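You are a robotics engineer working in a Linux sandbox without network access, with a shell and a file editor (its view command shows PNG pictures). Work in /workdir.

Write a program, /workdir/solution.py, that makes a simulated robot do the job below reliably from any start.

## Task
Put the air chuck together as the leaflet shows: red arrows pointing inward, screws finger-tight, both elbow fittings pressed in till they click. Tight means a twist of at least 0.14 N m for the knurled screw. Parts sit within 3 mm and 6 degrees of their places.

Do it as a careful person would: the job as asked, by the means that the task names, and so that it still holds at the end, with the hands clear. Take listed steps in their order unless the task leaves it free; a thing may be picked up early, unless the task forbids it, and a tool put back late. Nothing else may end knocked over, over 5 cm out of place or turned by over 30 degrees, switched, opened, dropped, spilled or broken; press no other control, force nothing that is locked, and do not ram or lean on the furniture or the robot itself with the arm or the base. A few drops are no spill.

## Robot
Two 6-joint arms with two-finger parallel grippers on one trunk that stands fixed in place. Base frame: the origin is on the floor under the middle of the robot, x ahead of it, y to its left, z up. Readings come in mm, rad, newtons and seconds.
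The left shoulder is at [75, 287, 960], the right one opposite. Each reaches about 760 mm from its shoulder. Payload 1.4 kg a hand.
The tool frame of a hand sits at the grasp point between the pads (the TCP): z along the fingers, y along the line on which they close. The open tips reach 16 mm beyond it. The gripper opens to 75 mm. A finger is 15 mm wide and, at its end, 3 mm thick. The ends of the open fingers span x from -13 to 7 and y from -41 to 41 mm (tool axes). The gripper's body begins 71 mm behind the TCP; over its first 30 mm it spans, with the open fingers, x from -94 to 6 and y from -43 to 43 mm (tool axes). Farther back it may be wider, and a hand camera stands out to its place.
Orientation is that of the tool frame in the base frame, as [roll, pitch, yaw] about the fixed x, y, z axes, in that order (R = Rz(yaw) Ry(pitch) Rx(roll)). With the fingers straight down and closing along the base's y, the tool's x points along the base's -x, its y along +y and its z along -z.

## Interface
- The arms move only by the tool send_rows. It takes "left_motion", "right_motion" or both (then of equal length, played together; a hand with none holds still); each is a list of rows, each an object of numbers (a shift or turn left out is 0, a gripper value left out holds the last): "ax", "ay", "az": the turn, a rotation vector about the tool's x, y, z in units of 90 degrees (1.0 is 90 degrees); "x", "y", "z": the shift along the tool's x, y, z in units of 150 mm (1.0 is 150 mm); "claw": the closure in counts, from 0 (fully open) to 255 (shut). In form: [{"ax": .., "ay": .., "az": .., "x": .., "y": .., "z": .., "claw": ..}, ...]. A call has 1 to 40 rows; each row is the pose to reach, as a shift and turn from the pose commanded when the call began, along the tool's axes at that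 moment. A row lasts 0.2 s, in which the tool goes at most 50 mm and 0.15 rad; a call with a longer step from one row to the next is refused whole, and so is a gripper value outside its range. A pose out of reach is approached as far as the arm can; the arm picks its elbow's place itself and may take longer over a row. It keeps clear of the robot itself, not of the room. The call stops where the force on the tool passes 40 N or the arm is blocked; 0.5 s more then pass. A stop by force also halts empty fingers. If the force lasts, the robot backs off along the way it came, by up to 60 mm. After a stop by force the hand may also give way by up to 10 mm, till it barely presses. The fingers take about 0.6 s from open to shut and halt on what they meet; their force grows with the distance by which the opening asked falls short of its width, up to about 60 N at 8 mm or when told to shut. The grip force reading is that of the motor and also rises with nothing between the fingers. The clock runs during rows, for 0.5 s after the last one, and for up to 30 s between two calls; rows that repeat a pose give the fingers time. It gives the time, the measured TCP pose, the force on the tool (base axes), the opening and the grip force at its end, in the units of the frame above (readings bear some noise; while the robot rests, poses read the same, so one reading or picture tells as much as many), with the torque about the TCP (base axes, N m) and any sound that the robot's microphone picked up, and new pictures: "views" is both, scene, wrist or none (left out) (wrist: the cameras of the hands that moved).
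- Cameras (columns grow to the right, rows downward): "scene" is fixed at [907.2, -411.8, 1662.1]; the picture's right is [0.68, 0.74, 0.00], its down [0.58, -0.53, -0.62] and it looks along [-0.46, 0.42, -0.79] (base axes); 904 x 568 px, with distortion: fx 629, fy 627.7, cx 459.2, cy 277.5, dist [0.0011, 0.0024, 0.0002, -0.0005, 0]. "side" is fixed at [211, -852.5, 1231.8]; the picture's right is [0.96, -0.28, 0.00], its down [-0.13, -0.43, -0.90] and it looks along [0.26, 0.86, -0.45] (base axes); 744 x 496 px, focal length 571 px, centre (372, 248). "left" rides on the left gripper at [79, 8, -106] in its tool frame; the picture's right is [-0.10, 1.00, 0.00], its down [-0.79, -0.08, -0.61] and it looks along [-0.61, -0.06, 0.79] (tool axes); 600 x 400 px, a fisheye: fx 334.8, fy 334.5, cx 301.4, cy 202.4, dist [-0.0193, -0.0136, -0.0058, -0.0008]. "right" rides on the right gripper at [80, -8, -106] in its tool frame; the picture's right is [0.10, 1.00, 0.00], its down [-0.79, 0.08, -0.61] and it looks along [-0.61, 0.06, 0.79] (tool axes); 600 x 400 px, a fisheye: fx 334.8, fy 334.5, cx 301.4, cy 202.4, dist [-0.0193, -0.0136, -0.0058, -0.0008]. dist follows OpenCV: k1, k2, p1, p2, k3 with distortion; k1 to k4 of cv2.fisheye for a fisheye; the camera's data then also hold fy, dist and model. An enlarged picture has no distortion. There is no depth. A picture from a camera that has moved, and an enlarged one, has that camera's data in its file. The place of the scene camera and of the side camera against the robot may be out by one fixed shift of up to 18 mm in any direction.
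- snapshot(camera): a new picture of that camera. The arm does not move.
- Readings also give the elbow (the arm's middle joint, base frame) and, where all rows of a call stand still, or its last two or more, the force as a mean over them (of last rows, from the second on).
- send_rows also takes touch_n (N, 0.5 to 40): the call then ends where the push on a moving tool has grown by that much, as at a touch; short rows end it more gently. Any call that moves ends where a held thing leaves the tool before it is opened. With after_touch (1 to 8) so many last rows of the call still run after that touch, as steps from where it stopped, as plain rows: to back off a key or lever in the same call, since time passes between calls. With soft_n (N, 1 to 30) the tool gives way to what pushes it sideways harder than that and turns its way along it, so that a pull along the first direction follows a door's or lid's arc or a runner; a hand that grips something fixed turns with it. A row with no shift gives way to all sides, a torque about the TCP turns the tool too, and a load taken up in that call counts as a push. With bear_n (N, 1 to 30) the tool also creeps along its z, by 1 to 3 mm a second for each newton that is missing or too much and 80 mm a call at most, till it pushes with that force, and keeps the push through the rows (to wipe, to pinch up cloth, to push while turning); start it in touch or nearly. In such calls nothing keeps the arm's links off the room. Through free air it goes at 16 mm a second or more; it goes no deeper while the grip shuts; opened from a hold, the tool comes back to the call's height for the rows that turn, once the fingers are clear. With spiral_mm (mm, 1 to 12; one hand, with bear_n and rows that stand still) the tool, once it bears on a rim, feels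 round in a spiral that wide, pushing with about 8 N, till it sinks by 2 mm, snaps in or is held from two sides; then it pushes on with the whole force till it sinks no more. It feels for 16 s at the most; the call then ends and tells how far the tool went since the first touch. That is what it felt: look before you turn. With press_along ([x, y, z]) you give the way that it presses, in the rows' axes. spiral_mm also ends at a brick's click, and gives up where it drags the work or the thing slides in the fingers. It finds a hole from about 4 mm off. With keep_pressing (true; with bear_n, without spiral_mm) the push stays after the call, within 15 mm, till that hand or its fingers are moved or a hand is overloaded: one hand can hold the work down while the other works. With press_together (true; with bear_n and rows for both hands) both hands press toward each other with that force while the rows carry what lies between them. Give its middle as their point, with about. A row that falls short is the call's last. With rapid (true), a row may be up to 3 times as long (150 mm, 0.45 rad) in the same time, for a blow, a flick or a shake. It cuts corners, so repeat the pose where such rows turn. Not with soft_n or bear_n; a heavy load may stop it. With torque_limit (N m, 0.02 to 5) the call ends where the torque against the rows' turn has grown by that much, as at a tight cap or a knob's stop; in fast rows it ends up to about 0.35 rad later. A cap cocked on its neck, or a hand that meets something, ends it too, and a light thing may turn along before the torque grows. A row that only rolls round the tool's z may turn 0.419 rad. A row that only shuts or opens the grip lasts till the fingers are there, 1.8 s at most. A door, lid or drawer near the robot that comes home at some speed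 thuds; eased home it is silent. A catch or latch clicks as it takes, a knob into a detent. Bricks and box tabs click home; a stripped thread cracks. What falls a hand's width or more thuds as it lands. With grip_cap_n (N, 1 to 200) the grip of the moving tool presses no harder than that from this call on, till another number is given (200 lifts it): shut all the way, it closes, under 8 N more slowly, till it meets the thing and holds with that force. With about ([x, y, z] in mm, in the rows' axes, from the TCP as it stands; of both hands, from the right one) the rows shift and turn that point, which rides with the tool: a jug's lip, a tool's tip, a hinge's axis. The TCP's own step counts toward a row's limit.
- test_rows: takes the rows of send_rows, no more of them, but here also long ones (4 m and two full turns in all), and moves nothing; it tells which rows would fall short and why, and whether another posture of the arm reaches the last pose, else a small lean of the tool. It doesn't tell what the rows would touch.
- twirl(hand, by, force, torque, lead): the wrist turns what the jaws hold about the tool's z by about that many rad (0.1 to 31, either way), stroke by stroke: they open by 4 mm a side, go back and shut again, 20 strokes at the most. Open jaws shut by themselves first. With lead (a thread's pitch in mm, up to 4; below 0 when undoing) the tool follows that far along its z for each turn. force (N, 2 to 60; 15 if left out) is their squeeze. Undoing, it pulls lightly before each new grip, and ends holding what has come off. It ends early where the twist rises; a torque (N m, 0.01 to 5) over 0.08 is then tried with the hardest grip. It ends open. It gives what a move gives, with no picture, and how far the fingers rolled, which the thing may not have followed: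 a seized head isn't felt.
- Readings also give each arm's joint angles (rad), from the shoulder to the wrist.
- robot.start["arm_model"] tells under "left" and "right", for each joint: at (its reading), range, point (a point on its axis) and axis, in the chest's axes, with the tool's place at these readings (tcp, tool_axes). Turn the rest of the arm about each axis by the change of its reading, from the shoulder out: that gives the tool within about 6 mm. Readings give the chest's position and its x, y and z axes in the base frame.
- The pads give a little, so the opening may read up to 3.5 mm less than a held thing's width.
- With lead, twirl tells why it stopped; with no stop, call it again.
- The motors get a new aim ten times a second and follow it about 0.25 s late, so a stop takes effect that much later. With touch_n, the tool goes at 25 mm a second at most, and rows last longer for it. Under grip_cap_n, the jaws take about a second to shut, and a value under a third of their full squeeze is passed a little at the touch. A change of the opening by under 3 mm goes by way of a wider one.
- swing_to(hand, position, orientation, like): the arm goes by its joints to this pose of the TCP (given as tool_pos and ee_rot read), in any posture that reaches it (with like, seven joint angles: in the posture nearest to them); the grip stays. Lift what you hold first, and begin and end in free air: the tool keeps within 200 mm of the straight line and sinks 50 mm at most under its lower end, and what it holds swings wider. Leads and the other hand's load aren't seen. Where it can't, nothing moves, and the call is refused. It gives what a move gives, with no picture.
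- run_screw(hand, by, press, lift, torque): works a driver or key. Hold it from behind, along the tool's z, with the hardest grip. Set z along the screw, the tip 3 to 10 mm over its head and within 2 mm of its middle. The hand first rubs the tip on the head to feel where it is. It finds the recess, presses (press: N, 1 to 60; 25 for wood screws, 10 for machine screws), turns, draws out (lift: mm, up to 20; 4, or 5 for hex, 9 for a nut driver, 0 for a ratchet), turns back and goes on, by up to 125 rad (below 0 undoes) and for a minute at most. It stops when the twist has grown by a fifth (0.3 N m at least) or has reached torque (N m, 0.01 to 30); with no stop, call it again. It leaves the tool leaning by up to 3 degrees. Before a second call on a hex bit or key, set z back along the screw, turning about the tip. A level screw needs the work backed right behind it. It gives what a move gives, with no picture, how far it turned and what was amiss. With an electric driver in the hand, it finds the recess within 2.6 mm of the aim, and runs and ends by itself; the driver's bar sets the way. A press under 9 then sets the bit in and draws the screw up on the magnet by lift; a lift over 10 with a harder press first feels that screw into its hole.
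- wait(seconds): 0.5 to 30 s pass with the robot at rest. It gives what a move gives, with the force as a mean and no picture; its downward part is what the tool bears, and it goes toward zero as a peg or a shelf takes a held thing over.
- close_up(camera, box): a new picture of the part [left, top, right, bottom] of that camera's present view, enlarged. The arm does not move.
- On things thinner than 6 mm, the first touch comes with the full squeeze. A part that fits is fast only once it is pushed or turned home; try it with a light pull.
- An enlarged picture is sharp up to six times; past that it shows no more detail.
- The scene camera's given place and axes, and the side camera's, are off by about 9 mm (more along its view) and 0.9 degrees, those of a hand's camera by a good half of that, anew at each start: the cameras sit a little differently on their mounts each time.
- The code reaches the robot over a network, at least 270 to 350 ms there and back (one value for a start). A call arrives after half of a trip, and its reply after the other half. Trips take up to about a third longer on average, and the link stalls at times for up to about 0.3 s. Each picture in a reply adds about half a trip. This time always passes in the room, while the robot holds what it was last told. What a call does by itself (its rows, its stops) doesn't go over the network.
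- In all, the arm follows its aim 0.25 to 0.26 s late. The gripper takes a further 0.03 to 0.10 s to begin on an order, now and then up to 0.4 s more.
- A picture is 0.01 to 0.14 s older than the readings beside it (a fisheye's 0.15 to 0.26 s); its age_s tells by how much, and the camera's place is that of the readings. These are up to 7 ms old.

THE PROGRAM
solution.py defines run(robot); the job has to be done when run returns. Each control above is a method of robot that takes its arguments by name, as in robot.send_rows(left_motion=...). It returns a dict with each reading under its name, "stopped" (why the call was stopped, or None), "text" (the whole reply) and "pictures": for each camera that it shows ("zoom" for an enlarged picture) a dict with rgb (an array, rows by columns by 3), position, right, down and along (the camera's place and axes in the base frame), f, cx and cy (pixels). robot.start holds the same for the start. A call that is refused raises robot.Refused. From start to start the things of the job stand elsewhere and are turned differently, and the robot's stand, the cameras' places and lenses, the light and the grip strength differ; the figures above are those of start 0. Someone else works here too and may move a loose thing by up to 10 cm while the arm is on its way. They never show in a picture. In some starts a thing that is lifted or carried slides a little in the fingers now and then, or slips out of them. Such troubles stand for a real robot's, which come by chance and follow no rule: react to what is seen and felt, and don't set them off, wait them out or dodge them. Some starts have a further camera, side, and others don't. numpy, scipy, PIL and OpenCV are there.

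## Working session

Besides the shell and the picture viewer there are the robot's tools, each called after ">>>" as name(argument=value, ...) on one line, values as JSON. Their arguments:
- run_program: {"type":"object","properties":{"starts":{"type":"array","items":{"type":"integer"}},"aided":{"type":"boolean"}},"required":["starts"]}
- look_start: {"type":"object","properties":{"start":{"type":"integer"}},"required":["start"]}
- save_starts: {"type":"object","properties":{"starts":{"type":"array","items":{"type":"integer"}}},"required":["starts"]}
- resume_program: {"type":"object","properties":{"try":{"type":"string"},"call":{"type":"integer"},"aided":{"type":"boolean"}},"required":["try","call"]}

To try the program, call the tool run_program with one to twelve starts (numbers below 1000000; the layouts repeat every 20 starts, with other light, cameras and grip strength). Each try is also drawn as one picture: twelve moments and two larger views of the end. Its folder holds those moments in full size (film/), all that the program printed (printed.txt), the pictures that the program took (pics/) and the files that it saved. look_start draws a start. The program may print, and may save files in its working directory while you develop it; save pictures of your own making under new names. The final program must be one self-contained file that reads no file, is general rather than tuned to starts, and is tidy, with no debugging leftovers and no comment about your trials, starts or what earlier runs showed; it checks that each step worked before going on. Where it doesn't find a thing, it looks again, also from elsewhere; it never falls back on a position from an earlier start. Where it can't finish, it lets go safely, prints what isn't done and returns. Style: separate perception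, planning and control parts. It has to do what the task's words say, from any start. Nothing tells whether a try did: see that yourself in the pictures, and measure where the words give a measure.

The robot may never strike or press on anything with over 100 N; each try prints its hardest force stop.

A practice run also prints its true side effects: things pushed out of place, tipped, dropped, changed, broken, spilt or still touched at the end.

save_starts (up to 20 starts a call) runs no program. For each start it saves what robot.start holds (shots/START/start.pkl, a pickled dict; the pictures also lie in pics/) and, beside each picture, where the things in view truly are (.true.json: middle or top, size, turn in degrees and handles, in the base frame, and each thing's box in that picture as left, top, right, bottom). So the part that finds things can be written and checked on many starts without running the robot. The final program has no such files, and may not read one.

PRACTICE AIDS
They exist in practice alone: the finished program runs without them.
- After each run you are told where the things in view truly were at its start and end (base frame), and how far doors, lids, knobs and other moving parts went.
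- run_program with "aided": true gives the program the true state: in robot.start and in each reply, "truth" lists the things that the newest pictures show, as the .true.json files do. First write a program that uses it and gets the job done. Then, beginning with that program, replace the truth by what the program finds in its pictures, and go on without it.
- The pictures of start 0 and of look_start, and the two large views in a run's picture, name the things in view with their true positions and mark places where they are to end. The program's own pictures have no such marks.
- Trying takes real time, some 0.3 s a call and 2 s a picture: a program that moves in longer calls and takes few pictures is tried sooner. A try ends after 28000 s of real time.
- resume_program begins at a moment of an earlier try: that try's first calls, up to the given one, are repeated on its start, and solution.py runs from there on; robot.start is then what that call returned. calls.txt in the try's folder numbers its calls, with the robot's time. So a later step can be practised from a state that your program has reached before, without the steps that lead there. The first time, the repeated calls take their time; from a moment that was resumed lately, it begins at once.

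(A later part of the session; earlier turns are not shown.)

>>> run_program(starts=[3,1,4,2,5])

```text
start 3: the program ran to its end; ended at 732 s after 259 calls; force stops 0; side effects: none; picture: runs/015_start3/film.png
truly, at the start (base frame, mm): green spring middle [382.0, 425.0, 768.0], turned -87.0 degrees; green spring middle [384.0, 370.0, 768.0], turned -87.0 degrees; green spring middle [387.0, 315.0, 768.0], turned -87.0 degrees; bronze piston middle [689.0, 373.0, 748.0], turned -81.0 degrees; wedge slide middle [414.0, 257.0, 764.0], turned 7.0 degrees; wedge slide middle [416.0, 205.0, 764.0], turned -1.0 degrees; red seal ring middle [622.0, 204.0, 757.0], turned -101.0 degrees; chuck cover middle [638.0, -250.0, 759.0], turned -76.0 degrees; locating block middle [383.0, -186.0, 769.0], turned 11.0 degrees; locating block middle [390.0, -229.0, 769.0], turned 5.0 degrees; locating block middle [396.0, -273.0, 769.0], turned 11.0 degrees; locating block middle [402.0, -317.0, 770.0], turned 5.0 degrees; knurled screw middle [441.0, -193.0, 761.0], turned -82.0 degrees; knurled screw middle [451.0, -262.0, 761.0], turned -82.0 degrees; knurled screw middle [461.0, -331.0, 761.0], turned -82.0 degrees; knurled screw middle [471.0, -401.0, 761.0], turned -82.0 degrees
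truly, at the end (base frame, mm): green spring middle [552.0, -24.0, 762.0], turned -148.0 degrees; green spring middle [593.0, 0.0, 762.0], turned -42.0 degrees; green spring middle [552.0, 24.0, 762.0], turned 0.0 degrees; bronze piston middle [565.0, -1.0, 781.0], turned -83.0 degrees; wedge slide middle [565.0, -41.0, 795.0], turned -91.0 degrees; wedge slide middle [565.0, 41.0, 795.0], turned 90.0 degrees; red seal ring middle [622.0, 204.0, 757.0], turned -101.0 degrees; chuck cover middle [638.0, -250.0, 759.0], turned -76.0 degrees; locating block middle [383.0, -186.0, 769.0], turned 11.0 degrees; locating block middle [390.0, -229.0, 769.0], turned 5.0 degrees; locating block middle [396.0, -273.0, 769.0], turned 11.0 degrees; locating block middle [402.0, -317.0, 770.0], turned 5.0 degrees; knurled screw middle [441.0, -193.0, 761.0], turned -82.0 degrees; knurled screw middle [451.0, -262.0, 761.0], turned -82.0 degrees; knurled screw middle [461.0, -331.0, 761.0], turned -82.0 degrees; knurled screw middle [471.0, -401.0, 761.0], turned -82.0 degrees

start 1: the program ran to its end; ended at 270 s after 79 calls; force stops 0; side effects: none; picture: runs/015_start1/film.png
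truly, at the start (base frame, mm): green spring middle [385.0, 437.0, 768.0], turned -84.0 degrees; green spring middle [391.0, 383.0, 768.0], turned -84.0 degrees; green spring middle [397.0, 328.0, 768.0], turned -84.0 degrees; bronze piston middle [587.0, 424.0, 748.0], turned -84.0 degrees; wedge slide middle [427.0, 271.0, 764.0], turned 10.0 degrees; wedge slide middle [433.0, 219.0, 764.0], turned 2.0 degrees; red seal ring middle [633.0, 262.0, 757.0], turned -93.0 degrees; chuck cover middle [606.0, -246.0, 759.0], turned -91.0 degrees; locating block middle [388.0, -222.0, 769.0], turned 11.0 degrees; locating block middle [394.0, -266.0, 769.0], turned 5.0 degrees; locating block middle [400.0, -310.0, 769.0], turned 11.0 degrees; locating block middle [406.0, -353.0, 770.0], turned 5.0 degrees; knurled screw middle [446.0, -229.0, 761.0], turned -82.0 degrees; knurled screw middle [455.0, -299.0, 761.0], turned -82.0 degrees; knurled screw middle [465.0, -368.0, 761.0], turned -82.0 degrees; knurled screw middle [475.0, -437.0, 761.0], turned -82.0 degrees
truly, at the end (base frame, mm): green spring middle [385.0, 437.0, 768.0], turned -84.0 degrees; green spring middle [391.0, 383.0, 768.0], turned -84.0 degrees; green spring middle [397.0, 328.0, 768.0], turned -84.0 degrees; bronze piston middle [587.0, 424.0, 748.0], turned -84.0 degrees; wedge slide middle [427.0, 271.0, 764.0], turned 10.0 degrees; wedge slide middle [433.0, 219.0, 764.0], turned 2.0 degrees; red seal ring middle [565.0, 0.0, 799.0], turned -125.0 degrees; chuck cover middle [607.0, -247.0, 759.0], turned -94.0 degrees; locating block middle [388.0, -222.0, 769.0], turned 11.0 degrees; locating block middle [394.0, -266.0, 769.0], turned 5.0 degrees; locating block middle [400.0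, -310.0, 769.0], turned 11.0 degrees; locating block middle [406.0, -353.0, 770.0], turned 5.0 degrees; knurled screw middle [446.0, -229.0, 761.0], turned -82.0 degrees; knurled screw middle [455.0, -299.0, 761.0], turned -82.0 degrees; knurled screw middle [465.0, -368.0, 761.0], turned -82.0 degrees; knurled screw middle [475.0, -437.0, 761.0], turned -82.0 degrees
<run_path>.Failure: still holding

start 4: the program ran to its end; ended at 561 s after 184 calls; force stops 0; side effects: none; picture: runs/015_start4/film.png
truly, at the start (base frame, mm): green spring middle [421.0, 395.0, 768.0], turned -97.0 degrees; green spring middle [414.0, 340.0, 768.0], turned -97.0 degrees; green spring middle [407.0, 285.0, 768.0], turned -97.0 degrees; bronze piston middle [613.0, 404.0, 748.0], turned -81.0 degrees; wedge slide middle [424.0, 223.0, 764.0], turned -3.0 degrees; wedge slide middle [417.0, 171.0, 764.0], turned -11.0 degrees; red seal ring middle [612.0, 224.0, 757.0], turned -97.0 degrees; chuck cover middle [615.0, -223.0, 759.0], turned -84.0 degrees; locating block middle [429.0, -195.0, 769.0], turned 3.0 degrees; locating block middle [429.0, -239.0, 769.0], turned -3.0 degrees; locating block middle [429.0, -283.0, 769.0], turned 3.0 degrees; locating block middle [429.0, -327.0, 770.0], turned -3.0 degrees; knurled screw middle [485.0, -210.0, 761.0], turned -90.0 degrees; knurled screw middle [485.0, -280.0, 761.0], turned -90.0 degrees; knurled screw middle [485.0, -350.0, 761.0], turned -90.0 degrees; knurled screw middle [485.0, -420.0, 761.0], turned -90.0 degrees
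truly, at the end (base frame, mm): green spring middle [421.0, 395.0, 768.0], turned -97.0 degrees; green spring middle [414.0, 340.0, 768.0], turned -97.0 degrees; green spring middle [407.0, 285.0, 768.0], turned -97.0 degrees; bronze piston middle [613.0, 404.0, 748.0], turned -81.0 degrees; wedge slide middle [424.0, 223.0, 764.0], turned -3.0 degrees; wedge slide middle [417.0, 171.0, 764.0], turned -11.0 degrees; red seal ring middle [565.0, 0.0, 799.0], turned -128.0 degrees; chuck cover middle [565.0, 0.0, 807.0], turned -90.0 degrees; locating block middle [429.0, -195.0, 769.0], turned 3.0 degrees; locating block middle [429.0, -239.0, 769.0], turned -3.0 degrees; locating block middle [429.0, -283.0, 769.0], turned 3.0 degrees; locating block middle [429.0, -327.0, 770.0], turned -3.0 degrees; knurled screw middle [607.0, 42.0, 815.0], turned 80.0 degrees; knurled screw middle [523.0, -43.0, 816.0], turned 115.0 degrees; knurled screw middle [485.0, -350.0, 761.0], turned -90.0 degrees; knurled screw middle [485.0, -420.0, 761.0], turned -90.0 degrees

start 2: the program ran to its end; ended at 227 s after 74 calls; force stops 0; side effects: chuck elbow is still touched; picture: runs/015_start2/film.png
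truly, at the start (base frame, mm): green spring middle [413.0, 449.0, 768.0], turned -86.0 degrees; green spring middle [416.0, 394.0, 768.0], turned -86.0 degrees; green spring middle [420.0, 339.0, 768.0], turned -86.0 degrees; bronze piston middle [640.0, 416.0, 748.0], turned -84.0 degrees; wedge slide middle [448.0, 281.0, 764.0], turned 8.0 degrees; wedge slide middle [451.0, 229.0, 764.0], turned 0.0 degrees; red seal ring middle [624.0, 209.0, 757.0], turned -103.0 degrees; chuck cover middle [633.0, -264.0, 759.0], turned -79.0 degrees; locating block middle [424.0, -179.0, 769.0], turned -6.0 degrees; locating block middle [416.0, -222.0, 769.0], turned -12.0 degrees; locating block middle [409.0, -265.0, 769.0], turned -6.0 degrees; locating block middle [402.0, -309.0, 770.0], turned -12.0 degrees; knurled screw middle [476.0, -203.0, 761.0], turned -99.0 degrees; knurled screw middle [465.0, -272.0, 761.0], turned -99.0 degrees; knurled screw middle [453.0, -341.0, 761.0], turned -99.0 degrees; knurled screw middle [442.0, -410.0, 761.0], turned -99.0 degrees
truly, at the end (base frame, mm): green spring middle [413.0, 449.0, 768.0], turned -86.0 degrees; green spring middle [416.0, 394.0, 768.0], turned -86.0 degrees; green spring middle [420.0, 339.0, 768.0], turned -86.0 degrees; bronze piston middle [640.0, 416.0, 748.0], turned -84.0 degrees; wedge slide middle [448.0, 281.0, 764.0], turned 8.0 degrees; wedge slide middle [451.0, 229.0, 764.0], turned 0.0 degrees; red seal ring middle [624.0, 209.0, 757.0], turned -103.0 degrees; chuck cover middle [633.0, -264.0, 759.0], turned -79.0 degrees; locating block middle [424.0, -179.0, 769.0], turned -7.0 degrees; locating block middle [416.0, -222.0, 769.0], turned -13.0 degrees; locating block middle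 [409.0, -265.0, 769.0], turned -7.0 degrees; locating block middle [402.0, -309.0, 769.0], turned -13.0 degrees; knurled screw middle [476.0, -203.0, 761.0], turned -100.0 degrees; knurled screw middle [465.0, -272.0, 761.0], turned -100.0 degrees; knurled screw middle [453.0, -341.0, 761.0], turned -100.0 degrees; knurled screw middle [442.0, -410.0, 761.0], turned -100.0 degrees
<run_path>.Failure: still holding

start 5: the program ran to its end; ended at 208 s after 69 calls; force stops 0; side effects: chuck elbow is still touched; picture: runs/015_start5/film.png
truly, at the start (base frame, mm): green spring middle [386.0, 424.0, 768.0], turned -90.0 degrees; green spring middle [385.0, 369.0, 768.0], turned -90.0 degrees; green spring middle [385.0, 314.0, 768.0], turned -90.0 degrees; bronze piston middle [553.0, 417.0, 748.0], turned -127.0 degrees; wedge slide middle [409.0, 254.0, 764.0], turned 4.0 degrees; wedge slide middle [409.0, 202.0, 764.0], turned -4.0 degrees; red seal ring middle [609.0, 217.0, 757.0], turned -98.0 degrees; chuck cover middle [604.0, -233.0, 759.0], turned -85.0 degrees; locating block middle [393.0, -174.0, 769.0], turned 4.0 degrees; locating block middle [394.0, -218.0, 769.0], turned -2.0 degrees; locating block middle [395.0, -262.0, 769.0], turned 4.0 degrees; locating block middle [396.0, -306.0, 770.0], turned -2.0 degrees; knurled screw middle [449.0, -188.0, 761.0], turned -89.0 degrees; knurled screw middle [451.0, -258.0, 761.0], turned -89.0 degrees; knurled screw middle [452.0, -328.0, 761.0], turned -89.0 degrees; knurled screw middle [454.0, -398.0, 761.0], turned -89.0 degrees
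truly, at the end (base frame, mm): green spring middle [386.0, 424.0, 768.0], turned -90.0 degrees; green spring middle [385.0, 369.0, 768.0], turned -90.0 degrees; green spring middle [385.0, 314.0, 768.0], turned -90.0 degrees; bronze piston middle [553.0, 417.0, 748.0], turned -127.0 degrees; wedge slide middle [409.0, 254.0, 764.0], turned 4.0 degrees; wedge slide middle [409.0, 202.0, 764.0], turned -4.0 degrees; red seal ring middle [609.0, 217.0, 757.0], turned -98.0 degrees; chuck cover middle [604.0, -233.0, 759.0], turned -85.0 degrees; locating block middle [392.0, -174.0, 769.0], turned 4.0 degrees; locating block middle [394.0, -218.0, 769.0], turned -2.0 degrees; locating block middle [395.0, -262.0, 769.0], turned 4.0 degrees; locating block middle [395.0, -306.0, 770.0], turned -2.0 degrees; knurled screw middle [449.0, -188.0, 761.0], turned -89.0 degrees; knurled screw middle [450.0, -258.0, 761.0], turned -89.0 degrees; knurled screw middle [452.0, -328.0, 761.0], turned -89.0 degrees; knurled screw middle [454.0, -398.0, 761.0], turned -89.0 degrees
<run_path>.Failure: still holding
```

```bash
cd /workdir; ls; ls runs | tail -20; wc -l src/*.py
```

```text
dev
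pics
runs
shots
solution.py
src
start0
008_start1
009_start1
010_start1
011_start3
011_start5
011_start6
012_start0
012_start3
013_start3
014_start0
014_start1
014_start2
014_start3
014_start4
014_start5
015_start1
015_start2
015_start3
015_start4
015_start5
   88 src/a_base.py
  174 src/b_arm.py
  228 src/c_track.py
  406 src/d_shapes.py
  146 src/e_kinds.py
  203 src/e_plan.py
  237 src/f_hand.py
  193 src/g_cell.py
  257 src/h_handle.py
   85 src/i_job.py
 2017 total
```

```bash
cd /workdir; cat src/a_base.py src/b_arm.py src/f_hand.py
```

```text
import cv2
import numpy as np
from scipy.spatial.transform import Rotation

# ======================================================================================
# Geometry helpers. Lengths are in mm; a pose is a 4 x 4 matrix.
# ======================================================================================

UP = np.array([0.0, 0.0, 1.0])
DEG = np.pi / 180


def pose(p=(0, 0, 0), R=None):
    T = np.eye(4)
    T[:3, 3] = p
    if R is not None:
        T[:3, :3] = R
    return T


def rot(v):
    return cv2.Rodrigues(np.asarray(v, float))[0]


def rotvec(R):
    return Rotation.from_matrix(R[:3, :3]).as_rotvec()


def yawed(degrees):
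    return rot(UP * degrees * DEG)


def flat(x, y, z, yaw=0.0):
    return pose((x, y, z), yawed(yaw))


def yaw_of(T):
    return np.arctan2(T[1, 0] - T[0, 1], T[0, 0] + T[1, 1]) / DEG


def tilt_of(T):
    return np.arccos(np.clip(T[2, 2], -1, 1)) / DEG


def wrap(degrees, period=360.0):
    return (degrees + period / 2) % period - period / 2


def inv(T):
    return pose(-T[:3, :3].T @ T[:3, 3], T[:3, :3].T)


def apply(T, P):
    return np.asarray(P, float) @ T[:3, :3].T + T[:3, 3]


def twist(d):
    """The pose of a shift d[:3] and a turn d[3:]."""
    return pose(d[:3], rot(d[3:]))


def untwist(T):
    return np.r_[T[:3, 3], rotvec(T)]


def shifted(T, d):
    return pose(T[:3, 3] + d, T[:3, :3])


def turned(T, v, about):
    """T turned by the rotation vector v about a point, both in the base frame."""
    R = rot(v)
    return pose(about - R @ about, R) @ T


def norm(v):
    return float(np.linalg.norm(v))


def unit(v):
    return np.asarray(v, float) / max(norm(v), 1e-9)


def spread(shift, turn):
    """Information matrix of a pose with these standard deviations (mm, degrees)."""
    s = np.r_[np.broadcast_to(shift, 3), np.broadcast_to(turn, 3) * DEG]
    return np.diag(1 / s ** 2)


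# ======================================================================================
# The robot's own geometry, and its calibration from pictures of the chuck body
# ======================================================================================

UPPER_ARM, FOREARM, FOREARM_BEND, WRIST_LINK = 264.0, np.hypot(60, 245), np.arctan2(60, 245), 74.0
WRIST_IN_TOOL = np.array([-44.0, 0.0, -166.3])
JOINT_LOW = np.array([-2.5, -1.4, 0.42, -1.50, 0.15, -2.02])
JOINT_HIGH = np.array([2.5, 2.0, 2.90, 1.50, 2.98, 2.02])


def tool_turn(heading, tilt):
    """Fingers down, leaning by tilt so that they point toward heading; they close on the level."""
    return yawed(heading) @ rot([0, -tilt * DEG, 0]) @ np.diag([-1.0, 1.0, -1.0])


def heading_of(T):
    return np.arctan2(-T[0, 1], T[1, 1]) / DEG


class Linkage:
    """Nominal kinematics of one arm."""

    def __init__(self, side):
        g = self.sign = 1.0 if side == 'left' else -1.0
        self.points = np.array([[60, 0, 920], [80, 0, 960], [80, 0, 1224], [20, 0, 1469], [20, 0, 1543],
                                [20, 0, 1543]]) + [0, 300 * g, 0]
        self.axes = np.array([[0, 0, -g], [0, 1, 0], [0, 1, 0], [0, 1, 0], [-g, 0, 0], [0, 1, 0]])
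        R = np.array([[1, 0, 0], [0, 0, -g], [0, g, 0]])
        self.tool = pose(self.points[5] - R @ WRIST_IN_TOOL, R)

    def frames(self, q):
        """The tool's pose, and a point and the axis of each joint."""
        R, p, points, axes = np.eye(3), np.zeros(3), [], []
        for point, axis, angle in zip(self.points, self.axes, q):
            points.append(R @ point + p)
            axes.append(R @ axis)
            R = R @ rot(axis * angle)
            p = points[-1] - R @ point
        return pose(p, R) @ self.tool, np.array(points), np.array(axes)

    def forward(self, q):
        return self.frames(q)[0]

    def jacobian(self, q, at):
        _, points, axes = self.frames(q)
        return np.vstack([np.cross(axes, at - points).T, axes.T])

    def inverse(self, T):
        """Joint angles for a tool pose; the arm comes out straight if the pose is too far."""
        g, x, z = self.sign, T[:3, 0], T[:3, 2]
        wrist = apply(T, WRIST_IN_TOOL) - self.points[0] * [1, 1, 0]
        azimuth = np.arctan2(wrist[1], wrist[0])
        out, across = yawed(azimuth / DEG)[:, :2].T
        pitch = np.arctan2(z @ out, z[2]) % (2 * np.pi)
        r = wrist @ out - 20 - WRIST_LINK * np.sin(pitch)
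        h = wrist[2] - 960 - WRIST_LINK * np.cos(pitch)
        bend = np.arccos(np.clip((r * r + h * h - UPPER_ARM ** 2 - FOREARM ** 2) / (2 * UPPER_ARM * FOREARM), -1, 1))
        shoulder = np.arctan2(r, h) - np.arctan2(FOREARM * np.sin(bend), UPPER_ARM + FOREARM * np.cos(bend))
        elbow = bend + FOREARM_BEND
        m = out * np.cos(pitch) - UP * np.sin(pitch)
        return np.array([-g * azimuth, shoulder, elbow, pitch - shoulder - elbow,
                         np.arccos(np.clip(-g * z @ across, -1, 1)), np.arctan2(-g * x @ np.cross(z, m), x @ m)])

    def weight_torques(self, q):
        """Rough torques (N m) of the arm's own weight."""
        T, P, A = self.frames(q)
        centres = np.array([(P[1] + P[2]) / 2, (P[2] + P[3]) / 2, (P[3] + P[4]) / 2, P[4], apply(T, [-44, 0, -90])])
        masses = np.triu(np.tile([1.2, 1.0, 0.5, 0.4, 0.7], (6, 1)), -1)
        levers = masses @ centres - masses.sum(1, keepdims=True) * P
        return np.sum(A * np.cross(levers, -9.81e-3 * UP), axis=1)


def joint_room(q):
    """How far the nearest joint is from its limit (rad); below zero is out of reach."""
    return float(np.min(np.minimum(q - JOINT_LOW, JOINT_HIGH - q)))


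class ArmModel:
    """Where the tool and the camera truly are, given what the motors read.

    The unknowns are, per joint, an offset, a sag under weight and a play, and the camera's seat.
    """

    USUAL = np.r_[np.zeros(6), [0, 0.5, 1, 7, 7, 3], [2.4, 1.2, 0.5, 0.3, 1.6, 0.6], np.zeros(6)] * np.repeat([1e-3, 1], [18, 6])
    SCATTER = np.r_[np.full(6, 0.04), np.array([1, 1, 2, 3, 3, 3, 1.5, 1, 1, 1.5, 1.5, 1.5]) * 1e-3, 4, 4, 8, [0.008] * 3]

    def __init__(self, side, mount):
        self.linkage = Linkage(side)
        self.nominal_mount = mount
        self.values = self.USUAL.copy()

    @property
    def mount(self):
        return self.nominal_mount @ twist(self.values[18:])

    def effects(self, q, strain):
        return np.array([np.ones(6), self.linkage.weight_torques(q), -np.tanh(strain / 0.002)])

    def true_joints(self, q, strain):
        return q + np.sum(self.effects(q, strain) * self.values[:18].reshape(3, 6), axis=0)

    def tool(self, q, strain=np.zeros(6)):
        return self.linkage.forward(self.true_joints(q, strain))

    def room(self, T):
        """How far the tool pose T keeps the joints from their limits."""
        return joint_room(self.linkage.inverse(T) - self.values[:6])

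    def joints(self, T, strain=np.zeros(6)):
        """The readings at which the tool truly has the pose T."""
        q = true = self.linkage.inverse(T)
        q = q - self.values[:6]
        return q + true - self.true_joints(q, strain)


def screws_of(points, axes):
    """Twists about the origin of turns about these lines, as columns."""
    return np.vstack([np.cross(points, axes).T, axes.T])


class Calibration:
    """Least-squares fit of both arms' models and of the chuck body's place to all sightings of it."""

    def __init__(self, models, place):
        self.models, self.sightings, self.seats = models, [], {}
        self.guess = np.r_[place, 0.0]
        self.place = self.guess.copy()

    @property
    def body(self):
        return flat(*self.place[:3], self.place[3] / DEG)

    def add(self, side, q, strain, camera_in_body, info):
        self.sightings.append((side, q, strain, camera_in_body, np.linalg.inv(info + spread(30, 10))))
        for _ in range(4 if len(self.sightings) < 12 else 1):
            self.improve()

    def add_seat(self, side, camera_in_tool, info):
        """Takes in a sighting of the hand's own fingers."""
        covariance = np.linalg.inv(info + spread(30, 10)) + np.linalg.inv(spread(0.2, 0.7))
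        self.seats[side] = camera_in_tool, np.linalg.inv(covariance)
        for _ in range(2):
            self.improve()

    def improve(self):
        sides = list(self.models)
        scatter = np.r_[ArmModel.SCATTER, ArmModel.SCATTER, 60, 60, 2, 0.2]
        off = np.concatenate([self.models[s].values - ArmModel.USUAL for s in sides] + [self.place - self.guess])
        H, pull, to_body = np.diag(scatter ** -2.0), -off / scatter ** 2, inv(self.body)
        for side, q, strain, seen, covariance in self.sightings:
            model, first = self.models[side], 24 * sides.index(side)
            T, P, A = model.linkage.frames(model.true_joints(q, strain))
            camera = to_body @ T @ model.mount
            joints = screws_of(apply(to_body, P), A @ to_body[:3, :3].T)
            J = np.zeros((6, 52))
            J[:, first:first + 18] = np.tile(joints, 3) * model.effects(q, strain).ravel()
            J[:3, first + 18:first + 21] = camera[:3, :3]
            J[:, first + 21:first + 24] = screws_of(camera[:3, 3], camera[:3, :3].T)
            J[:3, 48:51], J[5, 51] = -to_body[:3, :3], -1
            error = untwist(seen @ inv(camera))
            W = np.linalg.inv(4 * covariance + 1e-6 * joints @ joints.T + np.linalg.inv(spread(0.2, 0.05)))
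            W = W / (1 + error @ W @ error / 40) if len(self.sightings) > 10 else W
            H += J.T @ W @ J
            pull += J.T @ W @ error
        for side, (seen, W) in self.seats.items():
            mount, first = self.models[side].mount, 24 * sides.index(side) + 18
            J = np.c_[np.r_[mount[:3, :3], np.zeros((3, 3))], screws_of(mount[:3, 3], mount[:3, :3].T)]
            H[first:first + 6, first:first + 6] += J.T @ W @ J
            pull[first:first + 6] += J.T @ W @ untwist(seen @ inv(mount))
        step = np.linalg.solve(H, pull)
        for k, side in enumerate(sides):
            self.models[side].values += step[24 * k:24 * k + 24]
        self.place += step[48:]

# ======================================================================================
# Control: one arm with its gripper and camera
# ======================================================================================


class Failure(Exception):
    """A step did not work."""


class NotSeen(Failure):
    """A look gave nothing to go by."""


def claw_for(width):
    return float(np.clip(255 * (1 - width / 75), 0, 255))


def read_pose(reply, side):
    return pose(reply[side + '_tool_pos'], Rotation.from_euler('xyz', reply[side + '_ee_rot']).as_matrix())


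def camera_pose(picture):
    axes = np.array([picture['right'], picture['down'], picture['along']]).T
    return pose(picture['position'], Rotation.from_matrix(axes).as_matrix())


def row_length(A, B):
    """The step between two poses, as a share of a long row."""
    d = untwist(inv(A) @ B)
    return max(norm(d[:3]) / 44, norm(d[3:]) / 0.135)


class Hand:
    """Sends joint aims as rows. The aims lead the joints by what their friction and the load take."""

    STIFFNESS = np.array([80.0, 80, 80, 10, 10, 10])
    FRICTION = np.array([5.0, 17, 10, 8, 11, 8]) * 1e-3

    def __init__(self, robot, side):
        self.robot, self.side, self.other = robot, side, None
        picture = robot.start['pictures'][side]
        self.lens = {k: picture[k] for k in ('f', 'fy', 'cx', 'cy', 'dist')}
        self.frame = np.array(picture['rgb'].shape[1::-1])
        self.model = ArmModel(side, inv(read_pose(robot.start, side)) @ camera_pose(picture))
        self.linkage = self.model.linkage
        self.take(robot.start)
        self.aim = self.linkage.inverse(read_pose(robot.start, side))
        self.leads = np.outer([-1, 1], self.FRICTION)
        self.way = np.zeros(6)
        self.fix = np.eye(4)
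        self.load = None

    def take(self, reply):
        """Joint angles from the coarse joint readings and the finer pose reading together."""
        q, read = np.delete(reply[self.side + '_joint angles'], 2), read_pose(reply, self.side)
        T = self.linkage.forward(q)
        J, W = self.linkage.jacobian(q, T[:3, 3]), spread(0.08, 0.07)
        error = np.r_[read[:3, 3] - T[:3, 3], rotvec(read @ inv(T))]
        self.q = q + np.linalg.solve(J.T @ W @ J + np.eye(6) / 0.0007 ** 2, J.T @ W @ error)
        self.width = reply[self.side + '_grip_width']

    @property
    def strain(self):
        return self.aim - self.q

    @property
    def T(self):
        """The tool's pose: the arm's model, with the correction from the last sight of the chuck."""
        return self.fix @ self.model.tool(self.q, self.strain)

    @property
    def camera(self):
        return self.T @ self.model.mount

    @property
    def carried(self):
        """The pose of the part in the fingers; load holds it in the tool's frame."""
        return self.T @ self.load.T

    @property
    def solids(self):
        return [(Gripper(self.width), self.T)] + ([(self.load.kind.shape, self.carried)] if self.load else [])

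    @property
    def balls(self):
        return arm_balls(self.model, self.q, self.width)

    def joints(self, T, strain=None):
        return self.model.joints(inv(self.fix) @ T, self.strain if strain is None else strain)

    def play(self, aims, width=None, **options):
        """Runs joint aims, one a row unless a step is too long. Raises Failure where the arm stops short."""
        rows = []
        for a, b in zip([self.aim, *aims], aims):
            n = int(row_length(self.linkage.forward(a), self.linkage.forward(b)) * 1.02) + 1
            rows += list(np.linspace(a, b, n + 1)[1:])
        for first in range(0, len(rows), 40):
            base, motion = inv(self.linkage.forward(self.aim)), []
            for q in rows[first:first + 40]:
                step = untwist(base @ self.linkage.forward(q)) / np.repeat([150, np.pi / 2], 3)
                motion.append(dict(zip(('x', 'y', 'z', 'ax', 'ay', 'az'), map(float, step))))
                if width is not None:
                    motion[-1]['claw'] = claw_for(width)
            reply = self.robot.send_rows(**{self.side + '_motion': motion}, **options)
            self.take(reply)
            self.other.take(reply)
            self.aim = np.array(q)
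            if reply['stopped'] or 'out of reach' in reply:
                say('STOP', reply['text'][:700])  #DBG
                self.aim, self.way = self.q.copy(), np.zeros(6)
                raise Failure(f'the {self.side} arm stopped short')
        return reply

    def effort(self, q, force, point, torque=(0, 0, 0)):
        """The lead with which the tool exerts a force (N) at a point of its own frame, and a torque (N m)."""
        J = self.linkage.jacobian(q, apply(self.linkage.forward(q), point))
        return (J[:3].T @ force / 1000 + J[3:].T @ torque) / self.STIFFNESS

    def lead(self, q, way):
        """The lead that bears the load and takes the share way of each joint's friction."""
        lead = self.leads.mean(0) + way * (self.leads[1] - self.leads[0]) / 2
        return lead + self.effort(q, UP * self.load.kind.weight, self.load.middle) if self.load else lead

    def resting_lead(self, q, way):
        return self.lead(q, np.where(way < 0, -1, 1) * [0.65, 0.35, 0.35, 0.35, 0.4, 0.4])

    def learn(self, target, moved):
        """Corrects the leads of the joints that have just moved by what they fell short."""
        for j in np.flatnonzero(moved):
            k = int(self.way[j] > 0)
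            change = np.clip(0.6 * (target[j] - self.q[j]), -0.008, 0.008)
            self.leads[k, j] += change
            self.leads[1 - k, j] += change * (0.5 if 0 < j < 4 else -0.5)
        middle, half = self.leads.mean(0), (self.leads[1] - self.leads[0]) / 2
        half = np.clip(half, 0.3 * self.FRICTION, 1.8 * self.FRICTION)
        self.leads = np.clip(middle, -0.04, 0.04) + np.outer([-1, 1], half)

    def paced(self, path, pace):
        """The path cut into rows that gather speed and lose it gently."""
        poses = [self.linkage.forward(q) for q in path]
        at = np.r_[0, np.cumsum([row_length(A, B) + 1e-6 for A, B in zip(poses, poses[1:])])]
        marks = [0.0]
        while marks[-1] < at[-1]:
            marks.append(marks[-1] + min(pace, 0.12 + 0.8 * marks[-1], 0.03 + 0.4 * (at[-1] - marks[-1])))
        return np.array([np.interp(marks[1:], at, joint) for joint in np.transpose(path)]).T

    def follow(self, path, width=None, pace=0.85, free=True):
        """Goes along a path of joint angles and comes to rest at its end."""
        last, aims, run = self.q, [], np.zeros(6)
        for q in self.paced([self.q, *path], pace):
            self.way = np.clip(self.way + (q - last) / 0.001, -1, 1)
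            run = np.where((q - last) * run < 0, 0, run) + q - last
            aims.append(q + self.lead(q, self.way))
            last = q
        self.play(aims + [aims[-1]] * 2 + [last + self.resting_lead(last, self.way)], width)
        say('   follow', self.side, 'err', (self.q - last) * 1e3, 'way', self.way, 'run', run * 1e3)  #DBG
        TRACE.append(dict(side=self.side, q=self.q, target=last, aim=aims[-1], way=self.way, run=run, free=free, pace=pace, load=self.load and self.load.kind.name, lead=self.lead(last, self.way) - self.leads.mean(0) - self.way * (self.leads[1] - self.leads[0]) / 2))  #DBG
        if free:
            self.learn(last, np.abs(run) > 0.004)

    def line(self, T, level_first=0.5):
        """Joint angles along a line to the tool pose T, of which the level shift and the turn come first."""
        A, q = self.T, self.joints(T)
        strain = self.resting_lead(q, np.where(np.abs(q - self.q) > 0.004, q - self.q, self.way))
        shift, turn = T[:3, 3] - A[:3, 3], rotvec(T @ inv(A))
        path = []
        for u in np.linspace(0, 1, int(norm(shift) / 4 + norm(turn) / 0.05) + 3)[1:]:
            v = min(u / level_first, 1)
            B = pose(A[:3, 3] + shift * [v, v, u], rot(turn * v) @ A[:3, :3])
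            path.append(within_limits(self.joints(B, self.strain + (strain - self.strain) * v)))
        return path

    def move(self, T, width=None, pace=0.3, free=True):
        self.follow(self.line(T), width, pace, free)

    def rise(self, height, width=None):
        self.move(shifted(self.T, UP * height), width, free=False)

    def nudge(self, step, free=True):
        """Turns only those joints for which step is not zero."""
        moved, target = step != 0, self.q + step
        self.way = np.where(moved, np.sign(step), self.way)
        ramp = [self.q + step * u + self.lead(target, self.way) for u in (0, 0.5, 1, 1, 1)]
        self.play([np.where(moved, aim, self.aim) for aim in ramp + [target + self.resting_lead(target, self.way)]])
        say('   nudge', step * 1e3, 'err', (self.q - target) * 1e3)  #DBG
        self.learn(target, moved & free)

    def relax(self):
        """Takes all pressure off, where the tool is."""
        rest = self.q + self.resting_lead(self.q, self.way)
        self.play(list(np.linspace(self.aim, rest, 3 + int(np.abs(rest - self.aim).max() / 0.05))[1:]))

    def press(self, point, force, sway=0.0, shift=np.zeros(3)):
        """Pushes a point of the tool straight down, swaying round with a level force so that it finds its way.

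        The aim also moves on by shift. Ends still pushing.
        """
        q, aims = self.q, []
        step = self.joints(shifted(self.T, shift)) - self.joints(self.T)
        self.way = np.tanh(step / 0.004)
        self.way[1] = 1
        ramp = int(max(3, norm(shift) / 3, force / 2.5))
        for k in range(1, ramp + (13 if sway else 3)):
            u, level = min(k / ramp, 1), sway * np.clip((k - ramp + 1) / 3, 0, 1) * (k < ramp + 11)
            F = np.array([level * np.cos(k * np.pi / 4), level * np.sin(k * np.pi / 4), -force * u])
            at = q + step * u
            aims.append(at + self.lead(at, self.way) + self.effort(at, F, point, UP * level * 0.06 * (-1) ** (k // 2)))
        return self.play(aims)

    def wring(self, path, point, force):
        """Follows a path that turns a fixed thing clockwise, pushing it down; returns the twist left on it (N m)."""
        last, aims = self.q, []
        for q in self.paced([self.q, *path], 0.7):
            self.way = np.clip(self.way + (q - last) / 0.001, -1, 1)
            aims.append(q + self.lead(q, self.way) + self.effort(q, -UP * force, point))
            last = q
        reply = self.play(aims + [aims[-1]])
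        say('   wring', reply[self.side + '_torque'], reply[self.side + '_force'], 'err', (self.q - last) * 1e3)  #DBG
        J = self.linkage.jacobian(self.q, apply(self.linkage.forward(self.q), point))
        effort = (self.strain - self.lead(self.q, self.way)) * self.STIFFNESS
        return -np.linalg.solve(J.T, effort)[5]

    def set_jaws(self, width, force=200):
        return self.play([self.aim] * 2, width, grip_cap_n=force)

    def picture(self, points, margin=6):
        """An enlarged picture that takes in these points."""
        X = apply(inv(self.camera), points)
        r = np.hypot(X[:, 0], X[:, 1])
        angle = np.minimum(np.arctan2(r, X[:, 2]), 1.2)
        bent = angle * np.polyval([*self.lens['dist'][::-1], 1], angle ** 2) / np.maximum(r, 1e-6)
        uv = X[:, :2] * bent[:, None] * [self.lens['f'], self.lens['fy']] + [self.lens['cx'], self.lens['cy']]
        low, high = np.maximum(uv.min(0) - margin, [90, 0]), np.minimum(uv.max(0) + margin, self.frame - [90, 0])
        if np.any(high - low < 20):
            raise NotSeen('the place to look at is out of sight')
        return self.robot.close_up(camera=self.side, box=[int(v) for v in (*low, *high)])['pictures']['zoom']
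```

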